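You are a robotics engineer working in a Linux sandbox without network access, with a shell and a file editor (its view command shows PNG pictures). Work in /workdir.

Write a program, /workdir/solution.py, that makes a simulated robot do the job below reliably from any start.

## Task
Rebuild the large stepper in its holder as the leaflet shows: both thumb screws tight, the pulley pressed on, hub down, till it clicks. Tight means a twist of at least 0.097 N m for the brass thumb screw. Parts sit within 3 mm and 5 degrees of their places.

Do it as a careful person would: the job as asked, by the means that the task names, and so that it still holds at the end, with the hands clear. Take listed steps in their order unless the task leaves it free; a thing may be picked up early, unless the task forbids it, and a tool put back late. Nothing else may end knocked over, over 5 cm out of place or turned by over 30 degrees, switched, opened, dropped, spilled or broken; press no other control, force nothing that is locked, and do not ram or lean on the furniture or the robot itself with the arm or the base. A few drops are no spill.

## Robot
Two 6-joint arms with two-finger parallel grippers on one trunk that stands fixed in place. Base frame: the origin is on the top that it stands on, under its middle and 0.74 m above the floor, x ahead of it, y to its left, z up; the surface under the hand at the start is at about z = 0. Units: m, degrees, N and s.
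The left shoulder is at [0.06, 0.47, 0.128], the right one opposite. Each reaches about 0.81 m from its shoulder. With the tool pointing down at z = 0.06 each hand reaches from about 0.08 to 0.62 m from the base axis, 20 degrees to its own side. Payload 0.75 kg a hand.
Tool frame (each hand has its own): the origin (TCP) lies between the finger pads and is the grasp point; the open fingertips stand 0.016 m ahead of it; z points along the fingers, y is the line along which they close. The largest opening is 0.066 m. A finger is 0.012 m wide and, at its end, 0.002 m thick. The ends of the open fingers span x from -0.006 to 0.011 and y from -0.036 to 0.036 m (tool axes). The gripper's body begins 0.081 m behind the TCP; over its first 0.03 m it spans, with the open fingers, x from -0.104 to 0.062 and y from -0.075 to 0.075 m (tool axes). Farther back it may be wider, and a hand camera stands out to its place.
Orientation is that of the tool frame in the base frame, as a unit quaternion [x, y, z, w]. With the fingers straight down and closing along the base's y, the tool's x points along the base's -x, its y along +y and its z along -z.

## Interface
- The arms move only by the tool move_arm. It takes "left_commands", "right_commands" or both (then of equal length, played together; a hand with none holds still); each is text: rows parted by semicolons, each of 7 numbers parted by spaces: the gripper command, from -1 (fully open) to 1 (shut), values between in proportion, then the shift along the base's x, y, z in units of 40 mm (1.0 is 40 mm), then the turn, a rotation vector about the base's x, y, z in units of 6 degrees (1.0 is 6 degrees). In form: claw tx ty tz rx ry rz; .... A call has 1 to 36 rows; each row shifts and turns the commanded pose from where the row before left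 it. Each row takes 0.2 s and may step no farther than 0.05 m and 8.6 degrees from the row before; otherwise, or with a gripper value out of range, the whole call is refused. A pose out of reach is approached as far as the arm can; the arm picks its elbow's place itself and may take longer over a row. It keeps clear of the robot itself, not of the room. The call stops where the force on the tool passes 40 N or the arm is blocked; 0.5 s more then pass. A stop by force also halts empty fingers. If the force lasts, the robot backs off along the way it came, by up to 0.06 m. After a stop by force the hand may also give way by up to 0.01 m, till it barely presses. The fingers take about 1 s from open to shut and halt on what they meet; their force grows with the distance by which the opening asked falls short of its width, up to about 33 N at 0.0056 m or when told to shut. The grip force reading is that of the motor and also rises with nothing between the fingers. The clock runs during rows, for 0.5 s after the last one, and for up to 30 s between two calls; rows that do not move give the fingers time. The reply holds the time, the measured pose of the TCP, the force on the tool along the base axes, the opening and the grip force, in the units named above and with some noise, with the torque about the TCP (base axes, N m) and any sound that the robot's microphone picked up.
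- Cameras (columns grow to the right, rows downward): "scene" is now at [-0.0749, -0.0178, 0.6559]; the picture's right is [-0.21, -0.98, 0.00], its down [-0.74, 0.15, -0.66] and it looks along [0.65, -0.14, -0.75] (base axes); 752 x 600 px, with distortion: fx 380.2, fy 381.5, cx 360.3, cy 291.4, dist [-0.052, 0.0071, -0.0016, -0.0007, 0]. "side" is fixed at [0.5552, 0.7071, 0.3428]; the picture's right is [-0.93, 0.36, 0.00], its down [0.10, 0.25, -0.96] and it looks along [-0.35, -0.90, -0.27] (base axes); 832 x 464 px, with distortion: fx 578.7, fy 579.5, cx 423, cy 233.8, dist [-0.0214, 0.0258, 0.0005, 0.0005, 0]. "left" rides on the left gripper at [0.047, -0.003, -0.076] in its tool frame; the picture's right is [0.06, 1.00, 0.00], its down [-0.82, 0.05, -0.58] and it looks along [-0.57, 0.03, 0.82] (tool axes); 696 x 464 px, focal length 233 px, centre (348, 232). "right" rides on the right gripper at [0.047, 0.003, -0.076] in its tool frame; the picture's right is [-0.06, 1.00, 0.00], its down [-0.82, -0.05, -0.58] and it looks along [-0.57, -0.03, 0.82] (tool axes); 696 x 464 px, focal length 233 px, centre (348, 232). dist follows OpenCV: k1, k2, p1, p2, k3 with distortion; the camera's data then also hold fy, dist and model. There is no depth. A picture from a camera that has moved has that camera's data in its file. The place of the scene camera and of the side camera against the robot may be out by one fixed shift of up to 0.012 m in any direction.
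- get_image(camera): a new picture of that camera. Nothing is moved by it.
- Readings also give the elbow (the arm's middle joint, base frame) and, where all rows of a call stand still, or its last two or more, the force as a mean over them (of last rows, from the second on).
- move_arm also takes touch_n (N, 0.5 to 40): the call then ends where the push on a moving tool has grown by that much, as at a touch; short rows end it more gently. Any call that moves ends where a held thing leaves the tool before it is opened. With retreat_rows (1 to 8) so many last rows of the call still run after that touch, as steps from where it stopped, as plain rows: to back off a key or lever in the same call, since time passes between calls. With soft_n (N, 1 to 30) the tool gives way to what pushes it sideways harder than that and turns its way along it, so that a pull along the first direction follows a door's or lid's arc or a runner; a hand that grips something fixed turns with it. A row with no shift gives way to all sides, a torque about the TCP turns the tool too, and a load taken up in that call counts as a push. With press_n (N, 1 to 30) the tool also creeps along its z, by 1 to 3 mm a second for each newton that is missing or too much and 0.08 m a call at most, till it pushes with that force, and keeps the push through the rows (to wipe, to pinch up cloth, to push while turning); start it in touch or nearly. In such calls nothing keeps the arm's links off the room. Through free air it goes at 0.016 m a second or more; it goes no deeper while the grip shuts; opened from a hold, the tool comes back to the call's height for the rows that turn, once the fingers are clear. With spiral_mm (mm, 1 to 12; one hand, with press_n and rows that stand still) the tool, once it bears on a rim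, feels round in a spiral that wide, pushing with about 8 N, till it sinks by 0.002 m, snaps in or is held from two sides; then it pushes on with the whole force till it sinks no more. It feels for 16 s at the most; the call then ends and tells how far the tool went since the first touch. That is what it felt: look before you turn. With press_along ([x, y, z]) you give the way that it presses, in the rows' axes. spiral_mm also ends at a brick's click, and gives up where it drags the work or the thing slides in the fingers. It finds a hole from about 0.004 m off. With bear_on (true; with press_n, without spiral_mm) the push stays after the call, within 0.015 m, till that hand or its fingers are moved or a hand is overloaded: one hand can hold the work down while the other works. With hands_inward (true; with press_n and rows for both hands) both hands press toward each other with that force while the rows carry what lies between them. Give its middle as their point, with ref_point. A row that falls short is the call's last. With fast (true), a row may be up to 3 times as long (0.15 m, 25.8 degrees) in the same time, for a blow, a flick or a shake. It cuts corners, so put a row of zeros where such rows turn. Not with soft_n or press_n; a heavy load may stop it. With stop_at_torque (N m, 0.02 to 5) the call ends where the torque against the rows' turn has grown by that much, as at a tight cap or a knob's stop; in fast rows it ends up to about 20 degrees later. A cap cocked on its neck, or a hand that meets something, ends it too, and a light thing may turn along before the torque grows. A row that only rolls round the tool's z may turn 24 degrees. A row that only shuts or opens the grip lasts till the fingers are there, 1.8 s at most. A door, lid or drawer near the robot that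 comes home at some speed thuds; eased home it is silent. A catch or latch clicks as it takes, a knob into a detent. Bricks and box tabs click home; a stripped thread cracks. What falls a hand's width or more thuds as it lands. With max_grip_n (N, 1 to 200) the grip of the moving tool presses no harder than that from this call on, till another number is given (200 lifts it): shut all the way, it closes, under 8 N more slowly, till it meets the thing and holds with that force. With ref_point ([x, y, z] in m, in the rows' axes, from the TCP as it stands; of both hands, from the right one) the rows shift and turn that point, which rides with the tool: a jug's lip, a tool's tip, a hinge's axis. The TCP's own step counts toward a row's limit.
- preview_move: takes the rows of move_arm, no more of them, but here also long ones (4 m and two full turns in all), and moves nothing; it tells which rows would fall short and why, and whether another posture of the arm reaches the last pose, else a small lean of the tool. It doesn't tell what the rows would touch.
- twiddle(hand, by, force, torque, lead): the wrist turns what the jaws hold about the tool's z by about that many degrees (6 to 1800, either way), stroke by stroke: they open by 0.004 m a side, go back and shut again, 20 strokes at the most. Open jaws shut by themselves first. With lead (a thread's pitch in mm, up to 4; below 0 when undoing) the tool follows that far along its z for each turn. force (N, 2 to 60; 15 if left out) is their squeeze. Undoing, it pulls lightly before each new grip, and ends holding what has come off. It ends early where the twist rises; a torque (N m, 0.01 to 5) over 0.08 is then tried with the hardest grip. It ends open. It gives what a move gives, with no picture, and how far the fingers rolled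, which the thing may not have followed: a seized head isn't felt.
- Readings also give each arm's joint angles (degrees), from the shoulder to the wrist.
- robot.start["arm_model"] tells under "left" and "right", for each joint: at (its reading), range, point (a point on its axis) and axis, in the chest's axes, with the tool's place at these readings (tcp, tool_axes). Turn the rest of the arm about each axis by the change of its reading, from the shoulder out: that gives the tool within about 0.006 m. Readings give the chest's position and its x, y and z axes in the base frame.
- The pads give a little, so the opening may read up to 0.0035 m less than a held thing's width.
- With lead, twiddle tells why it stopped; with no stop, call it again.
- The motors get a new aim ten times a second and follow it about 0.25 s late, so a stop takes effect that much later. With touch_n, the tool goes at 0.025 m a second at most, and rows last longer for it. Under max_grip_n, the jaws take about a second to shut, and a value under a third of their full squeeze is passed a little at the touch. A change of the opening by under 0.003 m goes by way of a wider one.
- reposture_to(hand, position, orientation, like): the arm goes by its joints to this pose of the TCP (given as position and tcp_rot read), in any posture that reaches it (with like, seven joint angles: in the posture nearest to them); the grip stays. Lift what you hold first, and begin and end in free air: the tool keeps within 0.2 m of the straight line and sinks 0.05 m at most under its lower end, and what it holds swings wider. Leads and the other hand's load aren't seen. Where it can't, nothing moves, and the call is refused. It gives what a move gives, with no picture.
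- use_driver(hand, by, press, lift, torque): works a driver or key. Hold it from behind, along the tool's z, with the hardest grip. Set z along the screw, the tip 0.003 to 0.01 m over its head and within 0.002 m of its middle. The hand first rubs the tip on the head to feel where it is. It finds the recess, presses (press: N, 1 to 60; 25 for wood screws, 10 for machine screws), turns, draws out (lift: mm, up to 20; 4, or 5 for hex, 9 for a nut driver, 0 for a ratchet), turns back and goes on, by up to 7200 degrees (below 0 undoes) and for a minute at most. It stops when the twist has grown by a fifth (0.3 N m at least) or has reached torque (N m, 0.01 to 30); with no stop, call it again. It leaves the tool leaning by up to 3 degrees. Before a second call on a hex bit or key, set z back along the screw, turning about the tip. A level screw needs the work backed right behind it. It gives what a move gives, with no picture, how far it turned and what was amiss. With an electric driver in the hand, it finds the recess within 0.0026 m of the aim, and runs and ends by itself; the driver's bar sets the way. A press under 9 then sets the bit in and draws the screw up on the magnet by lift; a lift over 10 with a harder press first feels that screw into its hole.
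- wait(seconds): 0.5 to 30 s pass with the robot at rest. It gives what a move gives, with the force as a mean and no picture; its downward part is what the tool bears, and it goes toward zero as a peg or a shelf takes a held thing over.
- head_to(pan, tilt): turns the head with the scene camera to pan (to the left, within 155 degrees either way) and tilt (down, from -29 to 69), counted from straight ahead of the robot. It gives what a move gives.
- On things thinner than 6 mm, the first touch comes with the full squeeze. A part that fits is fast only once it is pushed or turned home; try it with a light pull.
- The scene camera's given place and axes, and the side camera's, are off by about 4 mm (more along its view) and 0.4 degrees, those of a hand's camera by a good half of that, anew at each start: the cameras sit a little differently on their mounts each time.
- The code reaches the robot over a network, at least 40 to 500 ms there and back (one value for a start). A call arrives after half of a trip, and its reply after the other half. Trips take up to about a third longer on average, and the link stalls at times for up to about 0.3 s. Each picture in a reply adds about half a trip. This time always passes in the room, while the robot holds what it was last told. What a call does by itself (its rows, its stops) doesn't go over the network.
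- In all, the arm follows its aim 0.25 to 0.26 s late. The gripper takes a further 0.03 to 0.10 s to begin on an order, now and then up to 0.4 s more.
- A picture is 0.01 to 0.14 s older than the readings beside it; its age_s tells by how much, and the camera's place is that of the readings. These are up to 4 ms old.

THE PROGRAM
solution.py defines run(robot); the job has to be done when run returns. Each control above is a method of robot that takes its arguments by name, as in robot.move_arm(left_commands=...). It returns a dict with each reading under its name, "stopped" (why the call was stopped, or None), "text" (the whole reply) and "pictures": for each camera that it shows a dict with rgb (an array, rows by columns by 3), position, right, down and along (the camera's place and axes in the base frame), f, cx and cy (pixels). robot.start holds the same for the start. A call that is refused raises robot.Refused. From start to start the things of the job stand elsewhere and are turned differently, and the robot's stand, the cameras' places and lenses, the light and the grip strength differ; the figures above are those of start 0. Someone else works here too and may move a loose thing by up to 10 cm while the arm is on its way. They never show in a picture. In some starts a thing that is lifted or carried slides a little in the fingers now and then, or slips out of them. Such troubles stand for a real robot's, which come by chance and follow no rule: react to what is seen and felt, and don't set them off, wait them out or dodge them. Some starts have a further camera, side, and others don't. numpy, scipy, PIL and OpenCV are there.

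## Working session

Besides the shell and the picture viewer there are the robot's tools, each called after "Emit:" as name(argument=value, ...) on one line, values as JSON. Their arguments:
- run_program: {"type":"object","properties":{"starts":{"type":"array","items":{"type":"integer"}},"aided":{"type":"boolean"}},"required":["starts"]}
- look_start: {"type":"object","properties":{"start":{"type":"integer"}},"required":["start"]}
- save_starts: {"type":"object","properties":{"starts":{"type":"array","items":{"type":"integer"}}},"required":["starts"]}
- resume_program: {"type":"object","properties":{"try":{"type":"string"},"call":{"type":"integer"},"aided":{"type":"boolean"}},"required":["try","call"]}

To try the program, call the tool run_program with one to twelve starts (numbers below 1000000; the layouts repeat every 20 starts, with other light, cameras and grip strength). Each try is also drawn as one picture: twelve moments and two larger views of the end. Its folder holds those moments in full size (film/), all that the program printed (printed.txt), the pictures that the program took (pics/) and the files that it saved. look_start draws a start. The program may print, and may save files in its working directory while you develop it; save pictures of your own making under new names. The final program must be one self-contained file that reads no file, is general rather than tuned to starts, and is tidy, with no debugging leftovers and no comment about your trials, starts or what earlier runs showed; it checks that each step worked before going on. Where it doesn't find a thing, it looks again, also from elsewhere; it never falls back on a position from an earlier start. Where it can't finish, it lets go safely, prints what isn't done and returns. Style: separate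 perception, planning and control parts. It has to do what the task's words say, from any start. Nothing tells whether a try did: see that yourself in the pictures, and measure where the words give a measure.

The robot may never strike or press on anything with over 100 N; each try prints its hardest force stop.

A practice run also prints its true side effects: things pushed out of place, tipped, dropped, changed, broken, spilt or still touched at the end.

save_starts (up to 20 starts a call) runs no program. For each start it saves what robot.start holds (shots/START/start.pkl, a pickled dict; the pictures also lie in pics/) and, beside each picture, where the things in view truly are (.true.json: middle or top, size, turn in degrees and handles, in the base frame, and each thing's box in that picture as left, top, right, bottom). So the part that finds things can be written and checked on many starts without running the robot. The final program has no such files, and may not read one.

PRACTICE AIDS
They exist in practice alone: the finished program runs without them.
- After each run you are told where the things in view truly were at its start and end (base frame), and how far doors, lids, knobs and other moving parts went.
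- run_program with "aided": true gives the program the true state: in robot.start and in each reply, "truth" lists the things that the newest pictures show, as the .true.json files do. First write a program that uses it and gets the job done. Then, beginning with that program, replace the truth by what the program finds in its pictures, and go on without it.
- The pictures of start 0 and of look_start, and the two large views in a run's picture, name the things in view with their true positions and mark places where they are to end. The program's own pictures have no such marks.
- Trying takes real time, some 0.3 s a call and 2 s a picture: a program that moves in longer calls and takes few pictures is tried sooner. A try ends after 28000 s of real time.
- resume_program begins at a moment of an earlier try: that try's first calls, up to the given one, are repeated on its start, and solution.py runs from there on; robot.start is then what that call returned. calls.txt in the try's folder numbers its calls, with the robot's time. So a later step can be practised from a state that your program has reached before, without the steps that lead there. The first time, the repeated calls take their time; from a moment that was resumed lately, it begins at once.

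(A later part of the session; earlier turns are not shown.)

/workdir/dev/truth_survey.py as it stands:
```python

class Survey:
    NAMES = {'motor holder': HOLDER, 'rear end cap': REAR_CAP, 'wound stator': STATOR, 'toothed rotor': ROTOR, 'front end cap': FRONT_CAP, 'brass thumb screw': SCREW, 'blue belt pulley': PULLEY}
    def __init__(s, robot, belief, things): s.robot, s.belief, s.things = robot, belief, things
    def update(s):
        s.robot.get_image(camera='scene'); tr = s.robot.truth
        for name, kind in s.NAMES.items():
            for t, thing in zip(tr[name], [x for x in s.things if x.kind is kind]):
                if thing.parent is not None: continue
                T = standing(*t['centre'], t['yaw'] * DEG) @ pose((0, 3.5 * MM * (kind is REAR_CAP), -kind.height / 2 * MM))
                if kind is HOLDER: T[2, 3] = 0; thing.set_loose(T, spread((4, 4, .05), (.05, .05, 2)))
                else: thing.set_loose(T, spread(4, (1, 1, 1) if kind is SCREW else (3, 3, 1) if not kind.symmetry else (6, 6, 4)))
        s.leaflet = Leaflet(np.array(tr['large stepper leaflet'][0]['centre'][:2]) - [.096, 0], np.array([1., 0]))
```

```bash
        self.lower(hand, screw, over(gate + 5))
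        for _ in range(2 * self.PECKS):
            self.thread(screw)
            if self.height(screw) < gate - 2.5:
                return
            around = self.stator.T[:3, :3] @ unit([1, -1, 0])
            askew = around * (around @ (self.seat(screw, self.stator) - self.seat(screw))[:3, 3])
            if np.linalg.norm(askew) < 0.6 * MM and self.height(screw) > gate + 1.5:
                lead = 0.5 * lead
                self.lower(hand, screw, over(gate - 5))
            else:
                lead = askew + unit(askew) * min(np.linalg.norm(askew), 0.7 * MM)
                self.lower(hand, screw, over(gate + 4))
        raise Trouble("the thumb screw doesn't go into the stator")

    def press_home(self, hand, pulley, over):
        """Presses harder and harder till the click is heard."""
        for depth in 5, 9, 13, 17, 22:
            if "snap" not in self.arms[hand].heard:
                self.lower(hand, pulley, over(-depth))
        self.clicked = "snap" in self.arms[hand].heard

    def set_in(self, hand, thing, yaw):
        kind = thing.kind
        over = lambda height, aside=(0, 0): self.seat(thing) @ pose(np.r_[aside, height] * MM) @ turn(Z * yaw)
        self.travel(hand, over(kind.gates[0] + ARRIVAL) @ inverse(thing.T) @ hand.T)
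        if len(self.check_hold(hand, thing, self.built())) < 2:
            raise Trouble("the holder isn't where it was")
        for gate in kind.gates[:1 if kind is SCREW else None]:
            self.pass_gate(hand, thing, gate, over)
        if kind is SCREW:
            self.pass_stator(hand, thing, yaw)
            for height in 20, 1:
                self.lower(hand, thing, over(height))
                self.thread(thing)
        elif kind is PULLEY:
            self.press_home(hand, thing, over)
        elif self.height(thing) > 1:
            self.lower(hand, thing, over(-5))

    def install(self, thing):
        """Takes a part one move nearer to its seat: onto it, or else to where it can be taken well."""
        if not thing.held:
            self.make_sure_of(thing)
            if self.sits(thing):
                return self.settle(thing)
            plan = self.planner(thing).transfer(thing.T)
            if plan is None:
                self.setbacks[self.install, thing] += 0.5
                return self.shift(thing)
            self.pick(thing, plan)
        hand = thing.parent
        cost, yaw = self.planner(thing).setting(hand, inverse(thing.T) @ hand.T, hand.opening)
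        if cost == np.inf or (thing.tries >= 2 and thing.kind is not SCREW):
            self.setbacks[self.install, thing] += 0.5
            return self.put_down(hand, thing)
        thing.tries += 1
        self.call_on(hand)
        self.in_work = thing
        self.set_in(hand, thing, yaw)
        thing.attach(None, spread(0.7, 1.0))
        if thing.kind is SCREW:
            self.settle(thing)
        self.let_go(hand, thing)
        self.shake()
        self.watch(hand, [thing] + [other for other in self.built() if other is not thing])
        if not self.sits(thing):
            thing.attach(None, 0.0)
            raise Trouble(f"the {thing.kind.name} isn't down on its seat")
        if not thing.seated:
            self.settle(thing)
        self.turns_left[thing] = self.RUN_DOWN
        self.twists.pop(thing, None)

    # ---- tightening ----
    def grip_head(self, hand, screw, stance, roll, squeeze):
        """Takes hold of a screw's head with the wrist rolled to that angle. The wrist rolls there above the shaft."""
        arm = self.arms[hand]
        roll -= hand.angles_for(screw.T @ twist_grip(*stance, 0.0, 0.0).T)[5]
        grip = twist_grip(*stance, roll, 1.5 if squeeze < 20 else PAD_MIDDLE)
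        back = hand.angles_for(screw.T @ grip.T)[5] - hand.angles[5]
        if np.linalg.norm((hand.T - screw.T @ grip.T)[:3, 3]) > 0.015:
            self.reach_for(hand, screw, grip, TWIST_OPENING, [self.front])
        else:
            if abs(back) > 5 * DEG:
                arm.move(raised(hand.T, 0.022), 0.008, still=0)
                arm.roll(back)
                self.align_grip(hand, screw, grip, 0.014, [self.front], 2.6, 6)
            self.align_grip(hand, screw, grip, 0.0, [self.front], 1.6, 2)
        arm.set_opening(0, squeeze)
        if abs(hand.opening - grip.width + MM) > 3 * MM:
            raise Trouble("the fingers missed the thumb screw")

    def leave_head(self, hand, screw):
        self.arms[hand].set_opening(TWIST_OPENING)
        self.belief.loosen(screw, spread((0, 0, 0.7), 0))
        self.shake()

    def run_down(self, hand, screw, stance):
        """Spins a screw in with long strokes. The grip is light, so that it slips once the head is down."""
        arm = self.arms[hand]
        while self.turns_left[screw] > 10 * DEG:
            stroke = min(self.STROKE, self.turns_left[screw])
            self.grip_head(hand, screw, stance, -self.STROKE / 2, 10)
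            self.turns_left[screw] -= stroke
            arm.roll(stroke, still=1)
            self.free_twists[hand].append(arm.twist())
            self.leave_head(hand, screw)

    def firm_turn(self, hand, screw, stance):
        """One hard grip, turned in short steps till the screw resists. Gives the twist that it then takes."""
        arm, free, resisted = self.arms[hand], np.mean(self.free_twists[hand] or [0.1]), []
        self.grip_head(hand, screw, stance, hand.angles[5] if hand.angles[5] < 30 * DEG else -self.STROKE / 2, 200)
        for _ in range(6):
            arm.roll(20 * DEG, 5 * DEG)
            twist = arm.twist(3) - free
            resisted = resisted + [twist] if twist > self.TIGHT / 2 else []
            if len(resisted) == 2:
                break
        self.leave_head(hand, screw)
        return max(resisted, default=0.0)

    def tighten(self, screw):
        plan = plan_twist(self.hands, screw, self.obstacles(but=screw))
        if plan is None:
            raise Trouble("no hand can turn the thumb screw")
        _, hand, *stance = plan
        arm, twists = self.call_on(hand), []
        self.turns_left.setdefault(screw, 0.0)
        self.run_down(hand, screw, stance)
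        for _ in range(8):
            twist = self.firm_turn(hand, screw, stance)
            twists += [twist] * (twist > 0)
            if len(twists) >= 3 and (max(twists) >= self.TIGHT or len(twists) == 5):
                self.twists[screw] = max(twists)
                return arm.move(raised(hand.T, 0.03), 0.008)
            if not twists and self.height(screw) > 1.3:
                self.turns_left[screw] = (self.height(screw) - 0.7) / self.PITCH * 2 * np.pi
                break
        raise Trouble("the thumb screw doesn't get tight")

    # ---- the order of things ----
    def finish(self, holder):
        self.park(but=self.nearest_hand(holder.middle))
        self.check_motor(self.nearest_hand(holder.middle))

    def steps_left(self):
        """The leaflet's steps that aren't done, each as a method and its part."""
        return ([(self.install, thing) for thing in self.things[1:-1] if not thing.seated]
                + [(self.tighten, screw) for screw in self.screws if screw not in self.twists or not screw.seated]
                + [(self.install, self.pulley)] * (not self.pulley.seated))

    def next_step(self):
        if not self.holder.found:
            return self.find, self.holder
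        steps = self.steps_left()
        if not steps:
            return None if self.motor_checked else (self.finish, self.holder)
        in_the_way = [thing for thing in self.things[1:] if thing is not steps[0][1]
                      and thing.found and not thing.seated and (thing.held or self.over_motor(thing))]
        return (self.shift, in_the_way[0]) if in_the_way else steps[0]

    def attempt(self, method, *arguments):
        try:
            method(*arguments)
        except (Trouble, self.robot.Refused) as trouble:
            print("Trouble:", trouble)
            return False
        return True

    def run(self):
        fine = True
        while (step := self.next_step()) and self.setbacks[step] < self.TRIES:
            left = len(self.steps_left())
            fine = self.attempt(*step) if fine else self.attempt(self.recover)
            self.setbacks[step] += 0.1 if fine else 1
            self.motor_checked &= not left or bool(self.steps_left())
        self.wind_up()

    def wind_up(self):
        """Leaves nothing in the hands, draws them clear and tells what isn't done."""
        for hand in self.hands:
            for thing in self.held_by(hand):
                if not self.attempt(self.put_down, hand, thing) and thing.held:
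                    print(f"The {thing.kind.name} is still in the {hand.name} hand.")
            if not self.held_by(hand) and self.arms[hand].claw > 0.99:
                self.attempt(self.arms[hand].set_opening, release_opening(hand.opening + 0.005))
        self.attempt(self.park)
        for method, thing in self.steps_left():
            print(f"Not done: {method.__name__} the {thing.kind.name}.")
        for twist in self.twists.values():
            if twist < self.TIGHT:
                print(f"A thumb screw is down, but its twist read only {twist:.3f} N m.")


def run(robot):
    Job(robot).run()
E
python - <<'E'
p='/workdir/src/h_control.py'; s=open(p).read()
s=s.replace('''class Slack:''','''def claw_for(opening):
    return float(np.clip(1 - 2 * opening / FULL_OPENING, -1, 1))


class Slack:''',1)
s=s.replace("self.claw = float(np.clip(1 - 2 * opening / FULL_OPENING, -1, 1))","self.claw = claw_for(opening)")
open(p,'w').write(s)
p='/workdir/src/e_belief.py'; s=open(p).read()
s=s.replace("        self.parent, self.found, self.identified = None, True, False\n","        self.parent, self.found, self.identified, self.guises = None, True, False, []\n")
s=s.replace("        self.parent = parent\n\n    def freedom","        self.parent, self.tries = parent, 0\n\n    def freedom")
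s=s.replace("that would look alike from afar\n","that would look alike from afar\n        self.tries = 0              # at its seat, since it was last taken up\n")
open(p,'w').write(s)
p='/workdir/src/f_survey.py'; s=open(p).read()
s=s.replace('''    def from_head(self):
        """One picture of the scene camera. It has to show the leaflet, which bounds the work."""
''','''    def from_head(self, pan):
        """One picture of the scene camera. It has to show the leaflet, which bounds the work."""
        if pan != self.pan:
            self.robot.head_to(pan=pan, tilt=58)
            self.belief.loosen("head", spread(1.5, 0.1))
            self.pan = pan
''')
s=s.replace("        belief.put(\"head\", np.eye(4), spread(7, 0.4))\n","        self.pan = None\n        belief.put(\"head\", np.eye(4), spread(7, 0.4))     # the scene camera's error\n")
open(p,'w').write(s)
E
sed -i 's/sv.from_head()/sv.from_head(0)/; s/    def get_image(s,camera): return/    def head_to(s,**k): pass\n    def get_image(s,camera): return/' dev/stest.py
cat > dev/plantest.py <<'E'
from stest import *
for s in [int(a) for a in sys.argv[1:]]:
    st,pic,tr=case(s); r=R(pic); r.start=st
    if s>=200:
        for c in ('left','right'): st['pictures'][c]['rgb']=cv2.imread(f'/workdir/runs/015_start{s}/im000_{c}.png')[...,::-1]
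    job=Job(r); job.survey.from_head(0); out=[]; t0=time.time()
    if s<200: job.survey.clutter=[]
    for th in job.things: th.identified=True
    def show(p,T): return '%s %3.0f/%3.0f %.1f'%(p.hand.name[0],slant(T@p.grip.T)/DEG*-np.sign((T@p.grip.T)[2,0]+1e-9),slant(p.grip.T)/DEG,p.cost)
    for th in job.things[1:]:
        if not th.found: continue
        o=th.kind.name[:4]+'*'*bool(job.over_motor(th))
        for k in range(4):
            P=job.planner(th); p=P.transfer(th.T)
            if p: o+=' '+show(p,th.T); break
            p=P.relay(th.T)
            if not p: o+=' NONE!!'; break
            c,g=P.putting(p.hand,p.grip.T,p.grip.width); o+=' RELAY %s ->%s t%.0f (%.0f)'%(show(p,th.T),g[:3,3].round(2).tolist(),tilt_of(g)/DEG,slant(g@p.grip.T)/DEG); th.set_loose(g,spread(1,1))
        out.append(o); th.set_loose(job.seat(th),spread(1,1)); th.identified=True; job.settle(th)
    tw=[plan_twist(job.hands,x,job.obstacles(but=x)) for x in job.screws if x.found]
    print('%2d'%s,' | '.join(out),[(t[1].name[0],int(t[3]/DEG+.5)) if t else None for t in tw],len(job.survey.places),len(job.survey.clutter),'%.1fs'%(time.time()-t0),flush=True)
E
cd dev; (python plantest.py 200 202 203 204 207 210 211 215 218 219 > /tmp/a.txt 2>&1 &  python plantest.py 125 126 128 129 133 137 130 139 121 > /tmp/b.txt 2>&1; wait); cat /tmp/a.txt /tmp/b.txt
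```

```text
200 rear l  10/ 10 1.1 | stat l  20/ 20 0.3 | roto RELAY r -34/ 55 2.0 ->[0.2, -0.06, 0.0] t0 (55) l  20/ 20 0.3 | fron l  20/ 20 0.6 | thum r  30/ 30 0.6 | thum r  38/ 38 1.1 | pull l  20/ 20 0.6 [('r', 6), None] 150 3 6.2s
202 rear l   6/ 10 1.0 | stat l  -0/  0 0.2 | roto r  20/ 20 0.3 | fron r  10/ 10 0.5 | thum r  10/ 10 0.2 | thum r  20/ 20 0.6 | pull r  10/ 10 0.3 [('r', 2), ('l', 0)] 138 3 1.5s
203 rear l   0/  0 1.0 | stat l   0/  0 0.0 | roto l  10/ 10 0.1 | fron r  30/ 30 1.3 | thum r  30/ 30 0.8 | thum r  30/ 30 0.9 | pull l  20/ 20 0.5 [('l', 2), ('l', 0)] 149 4 1.4s
204 rear l  -0/  0 0.9 | stat l   5/  0 0.1 | roto l  10/ 10 0.1 | fron l  20/ 20 0.9 | thum r  30/ 30 0.8 | thum r  30/ 30 0.9 | pull l  10/ 10 0.2 [('l', 4), ('l', 0)] 145 3 1.6s
207 rear l  10/ 10 1.1 | stat l  16/ 20 0.2 | roto l  20/ 20 0.3 | fron l  30/ 30 0.8 | thum r  45/ 45 1.7 | thum r  38/ 38 1.2 | pull r  38/ 38 1.7 [('l', 2), ('l', 10)] 154 4 1.3s
210 rear l -15/ 15 1.7 | stat l  -0/  0 0.1 | roto RELAY r -35/ 55 1.8 ->[0.17, -0.06, 0.0] t0 (55) l  10/ 10 0.1 | fron l  10/ 10 0.5 | thum r  20/ 20 0.3 | thum r  10/ 10 0.1 | pull r  10/ 10 0.2 [('r', 4), ('r', 0)] 133 3 4.2s
211 rear r  10/ 10 1.0 | stat r  10/ 10 0.1 | roto* RELAY l   2/ 90 8.6 ->[0.28, 0.19, 0.02] t90 (0) RELAY r  45/ 45 2.1 ->[0.24, -0.17, 0.01] t0 (45) r  10/ 10 0.1 | fron r  10/ 10 0.4 | thum r  20/ 20 0.4 | thum r  20/ 20 0.5 | pull r  10/ 10 0.4 [('l', 10), ('l', 2)] 114 4 6.9s
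215 rear l   5/  0 0.9 | stat l   0/  0 0.1 | roto r  10/ 10 0.1 | fron l  10/ 10 0.3 | thum r  20/ 20 0.3 | thum r  10/ 10 0.1 | pull l  10/ 10 0.5 [('r', 2), ('r', 0)] 138 4 1.4s
218 rear l  18/ 20 1.1 | stat l   0/  0 0.1 | roto l  10/ 10 0.1 | fron l  10/ 10 0.3 | thum r  20/ 20 0.3 | thum r  30/ 30 0.7 | pull r  20/ 20 0.5 [('r', 2), ('r', 10)] 146 4 0.8s
219 rear l  -5/  0 1.0 | stat l  -0/  0 0.0 | roto RELAY r  51/ 40 2.2 ->[0.13, -0.03, 0.0] t0 (40) l  -0/  0 0.0 | fron r  20/ 20 0.6 | thum r  30/ 30 0.7 | thum r  20/ 20 0.3 | pull r  20/ 20 0.4 [('r', 10), ('r', 2)] 134 4 2.6s
125 rear r   4/  0 1.2 | stat l  30/ 30 1.5 | roto r  10/ 10 0.1 | fron r  10/ 10 0.3 | thum r  20/ 20 0.3 | thum r  20/ 20 0.5 | pull r  10/ 10 0.3 [None, ('l', 10)] 119 0 1.3s
126 rear l  31/ 30 4.0 | stat l  30/ 30 1.0 | roto r  20/ 20 0.3 | fron r  20/ 20 0.7 | thum r  30/ 30 0.6 | thum r  10/ 10 0.2 | pull r  20/ 20 0.5 [('r', 8), ('r', 0)] 123 0 1.7s
128 rear l  10/ 10 1.0 | stat l  10/ 10 0.2 | roto r  30/ 30 0.6 | fron r  30/ 30 1.0 | thum r  30/ 30 0.8 | thum r  30/ 30 0.8 | pull r  20/ 20 1.2 [('l', 6), ('l', 0)] 140 0 1.0s
129 rear l   0/  0 0.9 | stat l   0/  0 0.1 | roto r  30/ 30 0.6 | fron r  30/ 30 1.1 | thum r  38/ 38 1.0 | thum r  20/ 20 0.3 | pull l  10/ 10 0.2 [('l', 8), ('r', 4)] 139 0 1.3s
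133 rear l   1/  0 0.9 | stat l  -5/  0 0.1 | roto l  10/ 10 0.1 | fron r  21/ 20 0.7 | thum r  20/ 20 0.3 | thum r  30/ 30 0.6 | pull l  -0/  0 0.2 [('r', 2), ('r', 10)] 147 0 1.2s
137 rear l  10/ 10 1.3 | stat l  20/ 20 0.3 | roto l  20/ 20 0.3 | fron l  19/ 20 0.7 | thum r  38/ 38 1.2 | thum r  38/ 38 1.5 | pull r  38/ 38 1.5 [('l', 12), ('l', 2)] 134 0 1.2s
130 rear l -15/ 15 1.6 | stat l  -0/  0 0.1 | roto RELAY r -35/ 55 1.8 ->[0.17, -0.06, 0.0] t0 (55) l  10/ 10 0.1 | fron l  20/ 20 0.5 | thum r  20/ 20 0.3 | thum r  10/ 10 0.1 | pull r  10/ 10 0.2 [('r', 2), ('r', 0)] 134 0 4.6s
139 rear l  -6/  0 1.0 | stat l   0/  0 0.0 | roto RELAY r  -1/ 90 8.6 ->[0.15, -0.14, 0.02] t90 (0) RELAY r -35/ 55 1.9 ->[0.13, -0.03, 0.0] t0 (55) l  -0/  0 0.0 | fron r  20/ 20 0.6 | thum r  30/ 30 0.6 | thum r  20/ 20 0.3 | pull r  20/ 20 0.4 [('r', 10), ('r', 2)] 120 0 7.9s
121 rear l  10/ 10 1.1 | stat l  -0/  0 0.1 | roto l  30/ 30 0.6 | fron r  20/ 20 0.8 | thum r  30/ 30 0.8 | thum r  20/ 20 0.5 | pull l  -0/  0 0.2 [('l', 0), ('l', 0)] 148 0 1.3s
```

```bash
cd /workdir && ls -la . src dev && wc -l src/*.py dev/*.py && cat build.py
```

```text
.:
total 132
drwxr-xr-x  9 agent agent  4096 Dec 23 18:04 .
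drwxr-xr-x 22 root  root   4096 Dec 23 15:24 ..
-rw-r--r--  1 agent agent   604 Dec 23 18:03 build.py
drwxr-xr-x  3 agent agent  4096 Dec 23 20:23 dev
drwxr-xr-x  2 agent agent  4096 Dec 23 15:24 pics
drwxr-xr-x 42 agent agent  4096 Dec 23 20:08 runs
drwxr-xr-x 42 agent agent  4096 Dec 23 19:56 shots
-rw-r--r--  1 agent agent 89784 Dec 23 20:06 solution.py
drwxr-xr-x  2 agent agent  4096 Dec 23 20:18 src
drwxr-xr-x  3 agent agent  4096 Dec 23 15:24 start0
-rw-r--r--  1 agent agent     0 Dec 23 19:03 trace.txt
drwxr-xr-x  2 agent agent  4096 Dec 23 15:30 v

dev:
total 992
drwxr-xr-x 3 agent agent   4096 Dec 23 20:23 .
drwxr-xr-x 9 agent agent   4096 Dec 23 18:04 ..
drwxr-xr-x 2 agent agent   4096 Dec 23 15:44 __pycache__
-rw-r--r-- 1 agent agent   2479 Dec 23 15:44 base.py
-rw-r--r-- 1 agent agent   6351 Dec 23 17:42 bundle.py
-rw-r--r-- 1 agent agent    461 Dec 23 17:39 creep.py
-rw-r--r-- 1 agent agent 845405 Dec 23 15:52 err.pkl
-rw-r--r-- 1 agent agent    749 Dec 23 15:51 err.py
-rw-r--r-- 1 agent agent   2045 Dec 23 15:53 err2.py
-rw-r--r-- 1 agent agent   1263 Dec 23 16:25 fing.py
-rw-r--r-- 1 agent agent   2246 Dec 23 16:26 fing2.py
-rw-r--r-- 1 agent agent   2633 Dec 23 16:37 fing3.py
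-rw-r--r-- 1 agent agent   3033 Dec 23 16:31 fit3.py
-rw-r--r-- 1 agent agent   6441 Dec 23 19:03 hooks.py
-rw-r--r-- 1 agent agent    699 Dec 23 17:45 jit.py
-rw-r--r-- 1 agent agent   1124 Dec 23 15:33 kin.py
-rw-r--r-- 1 agent agent   2017 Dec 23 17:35 lagfit.py
-rw-r--r-- 1 agent agent   2991 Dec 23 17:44 lagfit2.py
-rw-r--r-- 1 agent agent   2648 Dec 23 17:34 lib.py
-rw-r--r-- 1 agent agent    585 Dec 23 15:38 mont.py
-rw-r--r-- 1 agent agent   1025 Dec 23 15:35 ov0.py
-rw-r--r-- 1 agent agent   2123 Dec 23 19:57 paint.py
-rw-r--r-- 1 agent agent   1409 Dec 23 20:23 plantest.py
-rw-r--r-- 1 agent agent   1099 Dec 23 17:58 quant.py
-rw-r--r-- 1 agent agent   1119 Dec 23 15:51 ramp.py
-rw-r--r-- 1 agent agent   1213 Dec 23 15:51 ramp2.py
-rw-r--r-- 1 agent agent    848 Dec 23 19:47 scr.py
-rw-r--r-- 1 agent agent   3102 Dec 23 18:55 screwfit.py
-rw-r--r-- 1 agent agent   1192 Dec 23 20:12 sdbg.py
-rw-r--r-- 1 agent agent   5595 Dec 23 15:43 shapefit.py
-rw-r--r-- 1 agent agent    403 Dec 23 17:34 show.py
-rw-r--r-- 1 agent agent   2411 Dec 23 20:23 stest.py
-rw-r--r-- 1 agent agent   1378 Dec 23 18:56 t1.py
-rw-r--r-- 1 agent agent    528 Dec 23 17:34 tau.py
-rw-r--r-- 1 agent agent   1334 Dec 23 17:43 tau2.py
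-rw-r--r-- 1 agent agent   1042 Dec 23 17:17 truth_survey.py
-rw-r--r-- 1 agent agent    642 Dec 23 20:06 x_collect.py
-rw-r--r-- 1 agent agent   1853 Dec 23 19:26 x_probe.py
-rw-r--r-- 1 agent agent    663 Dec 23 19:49 zoom.py

src:
total 132
drwxr-xr-x 2 agent agent  4096 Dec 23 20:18 .
drwxr-xr-x 9 agent agent  4096 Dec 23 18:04 ..
-rw-r--r-- 1 agent agent  2788 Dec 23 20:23 a_geometry.py
-rw-r--r-- 1 agent agent 12668 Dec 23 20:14 b_shapes.py
-rw-r--r-- 1 agent agent  2681 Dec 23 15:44 c_kinematics.py
-rw-r--r-- 1 agent agent 10754 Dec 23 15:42 d_edges.py
-rw-r--r-- 1 agent agent  8157 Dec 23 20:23 e_belief.py
-rw-r--r-- 1 agent agent  7711 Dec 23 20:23 f_eyes.py
-rw-r--r-- 1 agent agent 14477 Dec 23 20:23 f_survey.py
-rw-r--r-- 1 agent agent 14196 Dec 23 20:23 g_planning.py
-rw-r--r-- 1 agent agent  9384 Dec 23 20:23 h_control.py
-rw-r--r-- 1 agent agent 26621 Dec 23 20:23 j_job.py
   108 src/a_geometry.py
   269 src/b_shapes.py
    48 src/c_kinematics.py
   205 src/d_edges.py
   188 src/e_belief.py
   144 src/f_eyes.py
   260 src/f_survey.py
   271 src/g_planning.py
   177 src/h_control.py
   540 src/j_job.py
    45 dev/base.py
    86 dev/bundle.py
     7 dev/creep.py
    11 dev/err.py
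    37 dev/err2.py
    16 dev/fing.py
    37 dev/fing2.py
    41 dev/fing3.py
    45 dev/fit3.py
    96 dev/hooks.py
     8 dev/jit.py
    23 dev/kin.py
    27 dev/lagfit.py
    51 dev/lagfit2.py
    38 dev/lib.py
    12 dev/mont.py
    21 dev/ov0.py
    24 dev/paint.py
    21 dev/plantest.py
    15 dev/quant.py
    17 dev/ramp.py
    18 dev/ramp2.py
    15 dev/scr.py
    47 dev/screwfit.py
    17 dev/sdbg.py
    90 dev/shapefit.py
     5 dev/show.py
    33 dev/stest.py
    16 dev/t1.py
     9 dev/tau.py
    18 dev/tau2.py
    13 dev/truth_survey.py
    16 dev/x_collect.py
    23 dev/x_probe.py
    12 dev/zoom.py
  3220 total
import sys,glob,base64,zlib
mode=sys.argv[1] if len(sys.argv)>1 else 'dev'
parts=[open(f).read() for f in sorted(glob.glob('/workdir/src/*.py'))]
if 'truth' in mode: parts.append(open('/workdir/dev/truth_survey.py').read())
if mode!='final': parts.append(open('/workdir/dev/hooks.py').read())
for f in sys.argv[2:]: parts.append('\nRESUME=%r\n'%base64.b64encode(zlib.compress(open(f,'rb').read())).decode() if f.endswith('.pkl') else open(f).read())
open('/workdir/solution.py','w').write(''.join(parts)); compile(''.join(parts),'s','exec'); print('built',mode,sum(p.count('\n') for p in parts),'lines')
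```

```bash
cd /workdir && cat src/a_geometry.py src/b_shapes.py src/c_kinematics.py
```

```text
import functools
import itertools
from collections import Counter
from dataclasses import dataclass, field

import cv2
import numpy as np
from scipy.spatial import ConvexHull, cKDTree
from scipy.spatial.transform import Rotation

# =============================================================================
# Geometry. A pose is a 4x4 matrix; a twist is (shift in m, turn in rad).
# =============================================================================
MM = 1e-3
DEG = np.pi / 180
X, Y, Z = np.eye(3)


def pose(at=(0, 0, 0), axes=None):
    T = np.eye(4)
    T[:3, 3] = at
    if axes is not None:
        T[:3, :3] = axes
    return T


def turn(vector):
    """The pose that turns about the origin by a rotation vector."""
    return pose(axes=cv2.Rodrigues(np.asarray(vector, float))[0])


def inverse(T):
    return pose(-T[:3, :3].T @ T[:3, 3], T[:3, :3].T)


def carry(T, points):
    return np.asarray(points) @ T[:3, :3].T + T[:3, 3]


def rotation_vector(R):
    return Rotation.from_matrix(R[:3, :3]).as_rotvec()


def from_twist(twist):
    return pose(twist[:3]) @ turn(twist[3:])


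def to_twist(T):
    return np.r_[T[:3, 3], rotation_vector(T)]


def cross_matrix(v):
    return np.array([[0, -v[2], v[1]], [v[2], 0, -v[0]], [-v[1], v[0], 0]])


def adjoint(T):
    """Maps a twist given in the frame T to the same twist in T's parent frame."""
    R = T[:3, :3]
    return np.block([[R, cross_matrix(T[:3, 3]) @ R], [np.zeros((3, 3)), R]])


def spread(shift_mm, turn_deg):
    """Covariance of a twist, from standard deviations (one number or three each)."""
    return np.diag(np.r_[np.ones(3) * shift_mm * MM, np.ones(3) * turn_deg * DEG] ** 2)


def unit(v):
    return np.asarray(v) / max(np.linalg.norm(v), 1e-12)


def angle_between(a, b):
    return np.arccos(np.clip(unit(a) @ unit(b), -1, 1))


def swing(a, b):
    """The shortest turn that takes direction a to direction b."""
    return turn(unit(np.cross(a, b)) * angle_between(a, b))


def yaw_of(T):
    return np.arctan2(T[1, 0] - T[0, 1], T[0, 0] + T[1, 1])


def tilt_of(T):
    return angle_between(T[:3, 2], Z)


def is_upright(T):
    return tilt_of(T) < 35 * DEG


def wrap(angle, period=2 * np.pi):
    return (angle + period / 2) % period - period / 2


def standing(x, y, z, yaw=0.0):
    return pose((x, y, z)) @ turn(Z * yaw)


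def blend(A, B, share):
    """The pose that share of the straight way from A to B."""
    spin = turn(rotation_vector(B @ inverse(A)) * share)
    return pose(A[:3, 3] + share * (B[:3, 3] - A[:3, 3]), (spin @ A)[:3, :3])


def turned_about(T, point, vector):
    """The move, in the frame T, that turns it about a point by a rotation vector (both in T's parent frame)."""
    return inverse(T) @ pose(point) @ turn(vector) @ pose(-np.asarray(point)) @ T


# =============================================================================
# Shapes of the things. Sizes are written in mm; z is a part's axis, from its foot.
# =============================================================================
def circle(radius, centre=(0, 0), count=40):
    """An outline: points, counter-clockwise, and their outward normals."""
    a = (np.arange(count) + 0.5) * 2 * np.pi / count
    normals = np.c_[np.cos(a), np.sin(a)]
    return normals * radius + centre, normals


def rectangle(width, depth, corner=0.0, centre=(0, 0), count=14):
    points, normals = [], []
    half = np.array([width, depth]) / 2 - corner
    for side in range(4):
        normal = np.round([np.cos(side * np.pi / 2), np.sin(side * np.pi / 2)])
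        along = np.array([-normal[1], normal[0]])
        for s in (np.arange(count) + 0.5) * 2 / count - 1:
            points.append((normal + along * s) * half + normal * corner)
            normals.append(normal)
        for a in np.array([15, 45, 75] if corner else []) * DEG:
            outward = normal * np.cos(a) + along * np.sin(a)
            points.append((normal + along) * half + outward * corner)
            normals.append(outward)
    return np.array(points) + centre, np.array(normals)


@dataclass
class Edges:
    """Points on the edges that a camera should see, in a shape's frame."""
    points: np.ndarray
    tangents: np.ndarray
    outward: np.ndarray     # for the rim of a dark hole the way out of it, else zero
    weights: np.ndarray
    curve: np.ndarray       # which edge each point belongs to

    def __getitem__(self, keep):
        return Edges(*(values[keep] for values in vars(self).values()))


class Shape:
    """A rigid thing made of convex bodies, with the edges that show in pictures."""

    def __init__(self):
        self.curves, self.walls, self.blocks, self.skin = [], [], [], []

    def line(self, start, end, count=12, weight=1.0):
        start, end = np.array(start) * MM, np.array(end) * MM
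        points = start + np.outer((np.arange(count) + 0.5) / count, end - start)
        self.curves.append((points, np.tile(unit(end - start), (count, 1)), 0 * points, np.full(count, weight)))

    def rim(self, outline, z, weight=1.0, dark=False):
        points, normals = outline
        zero = np.zeros(len(points))
        self.curves.append((np.c_[points, zero + z] * MM, np.c_[-normals[:, 1], normals[:, 0], zero],
                            np.c_[normals, zero] * dark, zero + weight))

    def solid(self, corners, faces=None):
        """A convex body that hides what is behind it."""
        corners = np.array(corners) * MM
        faces = ConvexHull(corners).equations[:, :3] if faces is None else faces
        faces = np.unique(np.round(faces, 3), axis=0)
        self.blocks.append(np.c_[faces, (corners @ faces.T).max(axis=0)])
        self.skin.append(corners)

    def block(self, outline, low, high):
        points, normals = outline
        self.solid(np.vstack([np.c_[points, np.full(len(points), z)] for z in (low, high)]),
                   np.vstack([np.c_[normals, np.zeros(len(normals))], Z, -Z]))

    def prism(self, outline, low, high, top=1.0, foot=1.0, wall=1.0):
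        """A block with its upper rim, lower rim and sides as edges of the given weights."""
        self.block(outline, low, high)
        for z, weight in ((high, top), (low, foot)):
            if weight:
                self.rim(outline, z, weight)
        if wall:
            count = int(np.clip((high - low) / 2, 3, 16))
            heights = low + (high - low) * (np.arange(count) + 0.5) / count
            self.walls.append((outline[0] * MM, outline[1], heights * MM, wall))

    def edges(self, eye):
        """All edges as seen from the point eye, the outlines of round sides included."""
        curves = list(self.curves)
        for points, normals, heights, weight in self.walls:
            facing = ((eye[:2] - points) * normals).sum(axis=1)
            following = np.roll(facing, -1)
            for side in (facing > 0) & (following <= 0), (facing <= 0) & (following > 0):
                i = int(np.argmax(side))
                share = facing[i] / (facing[i] - following[i]) if side[i] else 0.0
                foot = points[i] + share * (points[(i + 1) % len(points)] - points[i])
                line = np.c_[np.tile(foot, (len(heights), 1)), heights]
                curves.append((line, np.tile(Z, (len(heights), 1)), 0 * line, np.full(len(heights), weight * side[i])))
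        numbers = np.repeat(np.arange(len(curves)), [len(c[0]) for c in curves])
        return Edges(*(np.concatenate(column) for column in zip(*curves)), numbers)

    def hides(self, points, eye, margin):
        """Which points lie behind the shape, grown by margin, as seen from eye."""
        hidden = np.zeros(len(points), bool)
        for planes in self.blocks:
            near = planes[:, :3] @ eye - planes[:, 3] - margin
            far = points @ planes[:, :3].T - planes[:, 3] - margin
            crossing = near / np.where(np.abs(near - far) < 1e-12, 1e-12, near - far)
            enter = np.where(near > 0, np.where(far < 0, crossing, 2.0), 0.0).max(axis=1)
            leave = np.where((near <= 0) & (far > 0), crossing, 1.0).min(axis=1)
            hidden |= enter < leave
        return hidden


MOTOR_WIDTH = 56.4
SCREW_HOLES = ((21.65, 21.65), (-21.65, -21.65))
FINGERTIP = 16.7    # ahead of the TCP
FULL_OPENING = 66 * MM
BOARD_HEIGHT = 9 * MM


def holder_shape():
    shape = Shape()
    plate, top, outer, inner, chamfer, gap = 12, 16.6, 36.1, 29.3, 30.3, 11.1
    shape.prism(rectangle(130, 110, 4.6, count=22), 0, plate - 0.2, foot=0.5, wall=0)
    wall, middle, stub = outer - inner, (outer + inner) / 2, (outer + gap) / 2
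    for width, depth, centre in ((wall, 2 * outer, (middle, 0)), (wall, 2 * outer, (-middle, 0)),
                                 (2 * outer, wall, (0, middle)), (outer - gap, wall, (stub, -middle)),
                                 (outer - gap, wall, (-stub, -middle))):
        shape.block(rectangle(width, depth, centre=centre, count=2), plate, top)
    for half, z, weight in ((outer, top, 1), (outer, plate, 1), (inner, plate, 1), (chamfer, top, 0.5)):
        corners = [(gap, -half), (half, -half), (half, half), (-half, half), (-half, -half), (-gap, -half)]
        for a, b, count in zip(corners, corners[1:], (6, 18, 18, 18, 6)):
            shape.line((*a, z), (*b, z), count, weight)
    for x, z in itertools.product((gap, -gap), (plate, top)):
        shape.line((x, -inner, z), (x, -outer, z), 2, 0.5)
    return shape


def housing_shape(low, high):
    """The square body that both caps and the stator have, with its two screw holes."""
    shape = Shape()
    shape.prism(rectangle(MOTOR_WIDTH, MOTOR_WIDTH, 5), low, high, foot=0.6)
    for hole in SCREW_HOLES:
        shape.rim(circle(2.85, hole, 16), high, 2, dark=True)
    return shape


def rear_cap_shape():
    shape = housing_shape(0, 16)
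    for radius, z, weight in ((24.7, 17.6, 0.5), (21, 18.6, 0.5), (13.3, 16, 1)):
        shape.rim(circle(radius), z, weight)
    shape.prism(rectangle(18.2, 7, centre=(0, -MOTOR_WIDTH / 2 - 3.5), count=5), 3.6, 9.5, top=2, foot=0.5, wall=0)
    return shape


def stator_shape():
    shape = housing_shape(0.3, 40)
    shape.rim(circle(25), 40)
    return shape


def front_cap_shape():
    shape = housing_shape(2.5, 18.4)
    shape.prism(circle(19), 18.4, 20.15, top=0.7, foot=0, wall=0)
    shape.rim(circle(5.65, count=20), 20.15, dark=True)
    return shape


def rotor_shape():
    shape = Shape()
    for radius, low, high in ((12.8, 0, 8), (16, 13.9, 44.3), (12.8, 48.7, 56.5), (5.15, 56.5, 67.7), (3.15, 67.7, 85)):
        shape.prism(circle(radius, count=32 if radius > 6 else 12), low, high)
    return shape


def pulley_shape():
    shape = Shape()
    shape.prism(circle(11), 0, 9)
    shape.prism(circle(9.6), 9, 18, top=0, foot=0, wall=0.3)
    shape.prism(circle(11), 18, 19, foot=0, wall=0)
    shape.rim(circle(3.4, count=20), 19, dark=True)
    return shape


def screw_shape(in_sleeve=False):
    shape = Shape()
    if in_sleeve:
        shape.prism(circle(6.9, count=16), 0, 34, foot=0.5)
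    shape.prism(circle(2.48, count=12), 34 * in_sleeve, 62, top=0, foot=2 * (not in_sleeve))
    shape.prism(circle(5.05, count=16), 62, 67, top=0)
    shape.prism(circle(7.43, count=24), 67, 79, top=0)
    shape.rim(circle(7.25, count=24), 79)
    return shape


def sleeve_shape():
    shape = Shape()
    shape.prism(circle(6.9, count=16), 0, 34)
    return shape


def finger_section(opening, side, back):
    """The corners (mm, tool frame) of a finger's cross-section, that far back from its tip."""
    across = opening / MM / 2 + np.array([0.101 * back - 0.12, 0.473 * back + 1.38])
    return np.array([(x, side * y, FINGERTIP - back) for x in (-1.77 - 0.362 * back, 8.15 + 0.19 * back) for y in across])


def fingers_shape(opening):
    shape = Shape()
    for side in (1, -1):
        far_inner, far_outer, near_inner, near_outer = np.moveaxis(
            [finger_section(opening, side, back) for back in (0, 3, 30, 55, 75)], 1, 0)
        shape.line(far_inner[0], near_inner[0] - X, 8, 2)
        shape.line(far_inner[1], far_inner[3], 30)
        shape.line(near_outer[1], near_outer[2], 24)
        shape.solid(np.vstack([finger_section(opening, side, back) for back in (0, 62)]))
        root = finger_section(opening, side, 75)
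        shape.solid([(x, y, z) for x in (-30, 33) for y in root[:2, 1] for z in (-47, -80)])
    return shape


@dataclass(frozen=True, eq=False)
class Kind:
    """What is known of a sort of part beforehand. Lengths in mm."""
    name: str
    shape: Shape
    height: float
    symmetry: int           # how many times it looks the same in one turn; 0 for a round part
    waist: float            # the height of its bulk's middle
    girth: float            # and its width there
    seat: float = 0.0       # how high its foot lies in the finished motor, over the holder's foot
    gates: tuple = ()       # the heights over its seat at which it has to enter something
    play: float = 0.0       # how far off the middle of its seat it may sit
    width: float = 0.0      # across which the fingers take it from above
    grip: tuple = ()        # the lowest and highest point of the side that they take then
    mass: float = 0.0       # kg, roughly

    def middle(self, T):
        return carry(T, Z * self.waist * MM)

    def rest(self, tipped=0.0):
        """Its pose on a level floor with its middle over the origin, when tipped about its y by a multiple of 90 degrees."""
        height = abs(np.sin(tipped)) * self.girth / 2 + np.cos(tipped) * (self.waist - self.height * (np.cos(tipped) < 0))
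        if self is SCREW:
            tipped *= 0.953     # its point lies on the floor too
        return pose(Z * height * MM) @ turn(Y * tipped) @ pose(-Z * self.waist * MM)

    def on_table(self, point, yaw, tipped=0.0):
        """A resting pose with its middle over a point, between the table's height and a board's."""
        return standing(*point[:2], (self is not HOLDER) * BOARD_HEIGHT / 2, yaw) @ self.rest(tipped)

    def resting_doubt(self, T, across_mm, yaw_deg):
        """How far it may be from T, when it rests about so somewhere on the table."""
        lean = 0.05 if self is HOLDER else 7 if self.symmetry or tilt_of(T) > 45 * DEG else 2
        level = adjoint(pose(Z * self.waist * MM, T[:3, :3].T))
        return level @ spread((across_mm, across_mm, 0.05 if self is HOLDER else 4.5), (lean, lean, yaw_deg)) @ level.T


HOLDER = Kind("holder", holder_shape(), 17, 1, 15, 72)
REAR_CAP = Kind("rear end cap", rear_cap_shape(), 18.5, 1, 9, MOTOR_WIDTH,
                seat=12, gates=(4.8,), play=0.7, width=MOTOR_WIDTH, grip=(7.5, 16), mass=0.09)
STATOR = Kind("stator", stator_shape(), 40, 2, 20, MOTOR_WIDTH,
              seat=28, gates=(2.5,), play=0.2, width=MOTOR_WIDTH, grip=(24, 40), mass=0.48)
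ROTOR = Kind("rotor", rotor_shape(), 85, 0, 29, 32,
             seat=21, gates=(47, 30.6, 7), play=0.2, width=10.2, grip=(59.5, 67.5), mass=0.18)
FRONT_CAP = Kind("front end cap", front_cap_shape(), 20, 2, 10, MOTOR_WIDTH,
                 seat=65.5, gates=(40.5, 12, 2.5), play=0.2, width=MOTOR_WIDTH, grip=(8, 18), mass=0.09)
SCREW = Kind("thumb screw", screw_shape(), 79, 0, 73, 14.8,
             seat=22, gates=(62, 46, 6), play=0.3, width=14.8, grip=(69, 79), mass=0.03)
PULLEY = Kind("pulley", pulley_shape(), 19, 0, 9.5, 22,
              seat=87.5, gates=(18.5,), play=0.1, width=22, grip=(4, 19), mass=0.02)
SLEEVED_SCREW, SLEEVE = screw_shape(in_sleeve=True), sleeve_shape()


# =============================================================================
# Kinematics. Joints: base, shoulder, elbow, forearm roll, wrist pitch, wrist roll.
# =============================================================================
class Linkage:
    """One arm's links, taken from the robot's own model. Both arms count their turns alike."""

    def __init__(self, model, chest):
        points = np.array(model["point"])
        self.shoulder = points[1] + chest
        upper, fore = points[3] - points[1], points[5] - points[3]
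        self.upper, self.fore = np.linalg.norm(upper), np.linalg.norm(fore)
        self.hand = np.linalg.norm(np.array(model["tcp"]) - points[5])
        outward = unit(fore * [1, 1, 0])
        self.crank = np.arctan2(upper @ outward, upper[2]) - model["at"][1] * DEG
        self.limits = np.array(model["range"])[[0, 1, 3, 4, 5, 6]] * DEG

    def frames(self, q):
        """The tool's pose, each joint's axis and a point on each."""
        base = turn(Z * q[0])[:3, :3]
        lean = q[1] + self.crank
        elbow = self.shoulder + base @ np.array([np.sin(lean), 0, np.cos(lean)]) * self.upper
        fore = base @ (turn(Y * (q[1] + q[2])) @ turn(Z * q[3]))[:3, :3]
        wrist = elbow + fore[:, 2] * self.fore
        tool = fore @ (turn(Y * q[4]) @ turn(Z * q[5]))[:3, :3]
        axes = np.array([Z, base[:, 1], base[:, 1], fore[:, 2], fore[:, 1], tool[:, 2]])
        points = np.array([self.shoulder, self.shoulder, elbow, wrist, wrist, wrist])
        return pose(wrist + tool[:, 2] * self.hand, tool), axes, points

    def forward(self, q):
        return self.frames(q)[0]

    def jacobian(self, q):
        """The tool's twist, in its own frame, for a turn of each joint."""
        T, axes, points = self.frames(q)
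        return np.hstack([np.cross(axes, T[:3, 3] - points) @ T[:3, :3], axes @ T[:3, :3]]).T

    def solve(self, T):
        """Joint angles for a pose with the elbow up and the wrist bent down. Out of reach: the arm stretched."""
        x, y, z = T[:3, 3] - T[:3, 2] * self.hand - self.shoulder
        heading, out = np.arctan2(y, x), np.hypot(x, y)
        cosine = (out ** 2 + z ** 2 - self.upper ** 2 - self.fore ** 2) / (2 * self.upper * self.fore)
        bend = np.arccos(np.clip(cosine, -1, 1))
        lean = np.arctan2(out, z) - np.arctan2(self.fore * np.sin(bend), self.upper + self.fore * np.cos(bend))
        W = (turn(Z * heading) @ turn(Y * (lean + bend)))[:3, :3].T @ T[:3, :3]
        return np.array([heading, lean - self.crank, bend + self.crank, np.arctan2(W[1, 2], W[0, 2]),
                         np.arccos(np.clip(W[2, 2], -1, 1)), np.arctan2(W[2, 1], -W[2, 0])])
```

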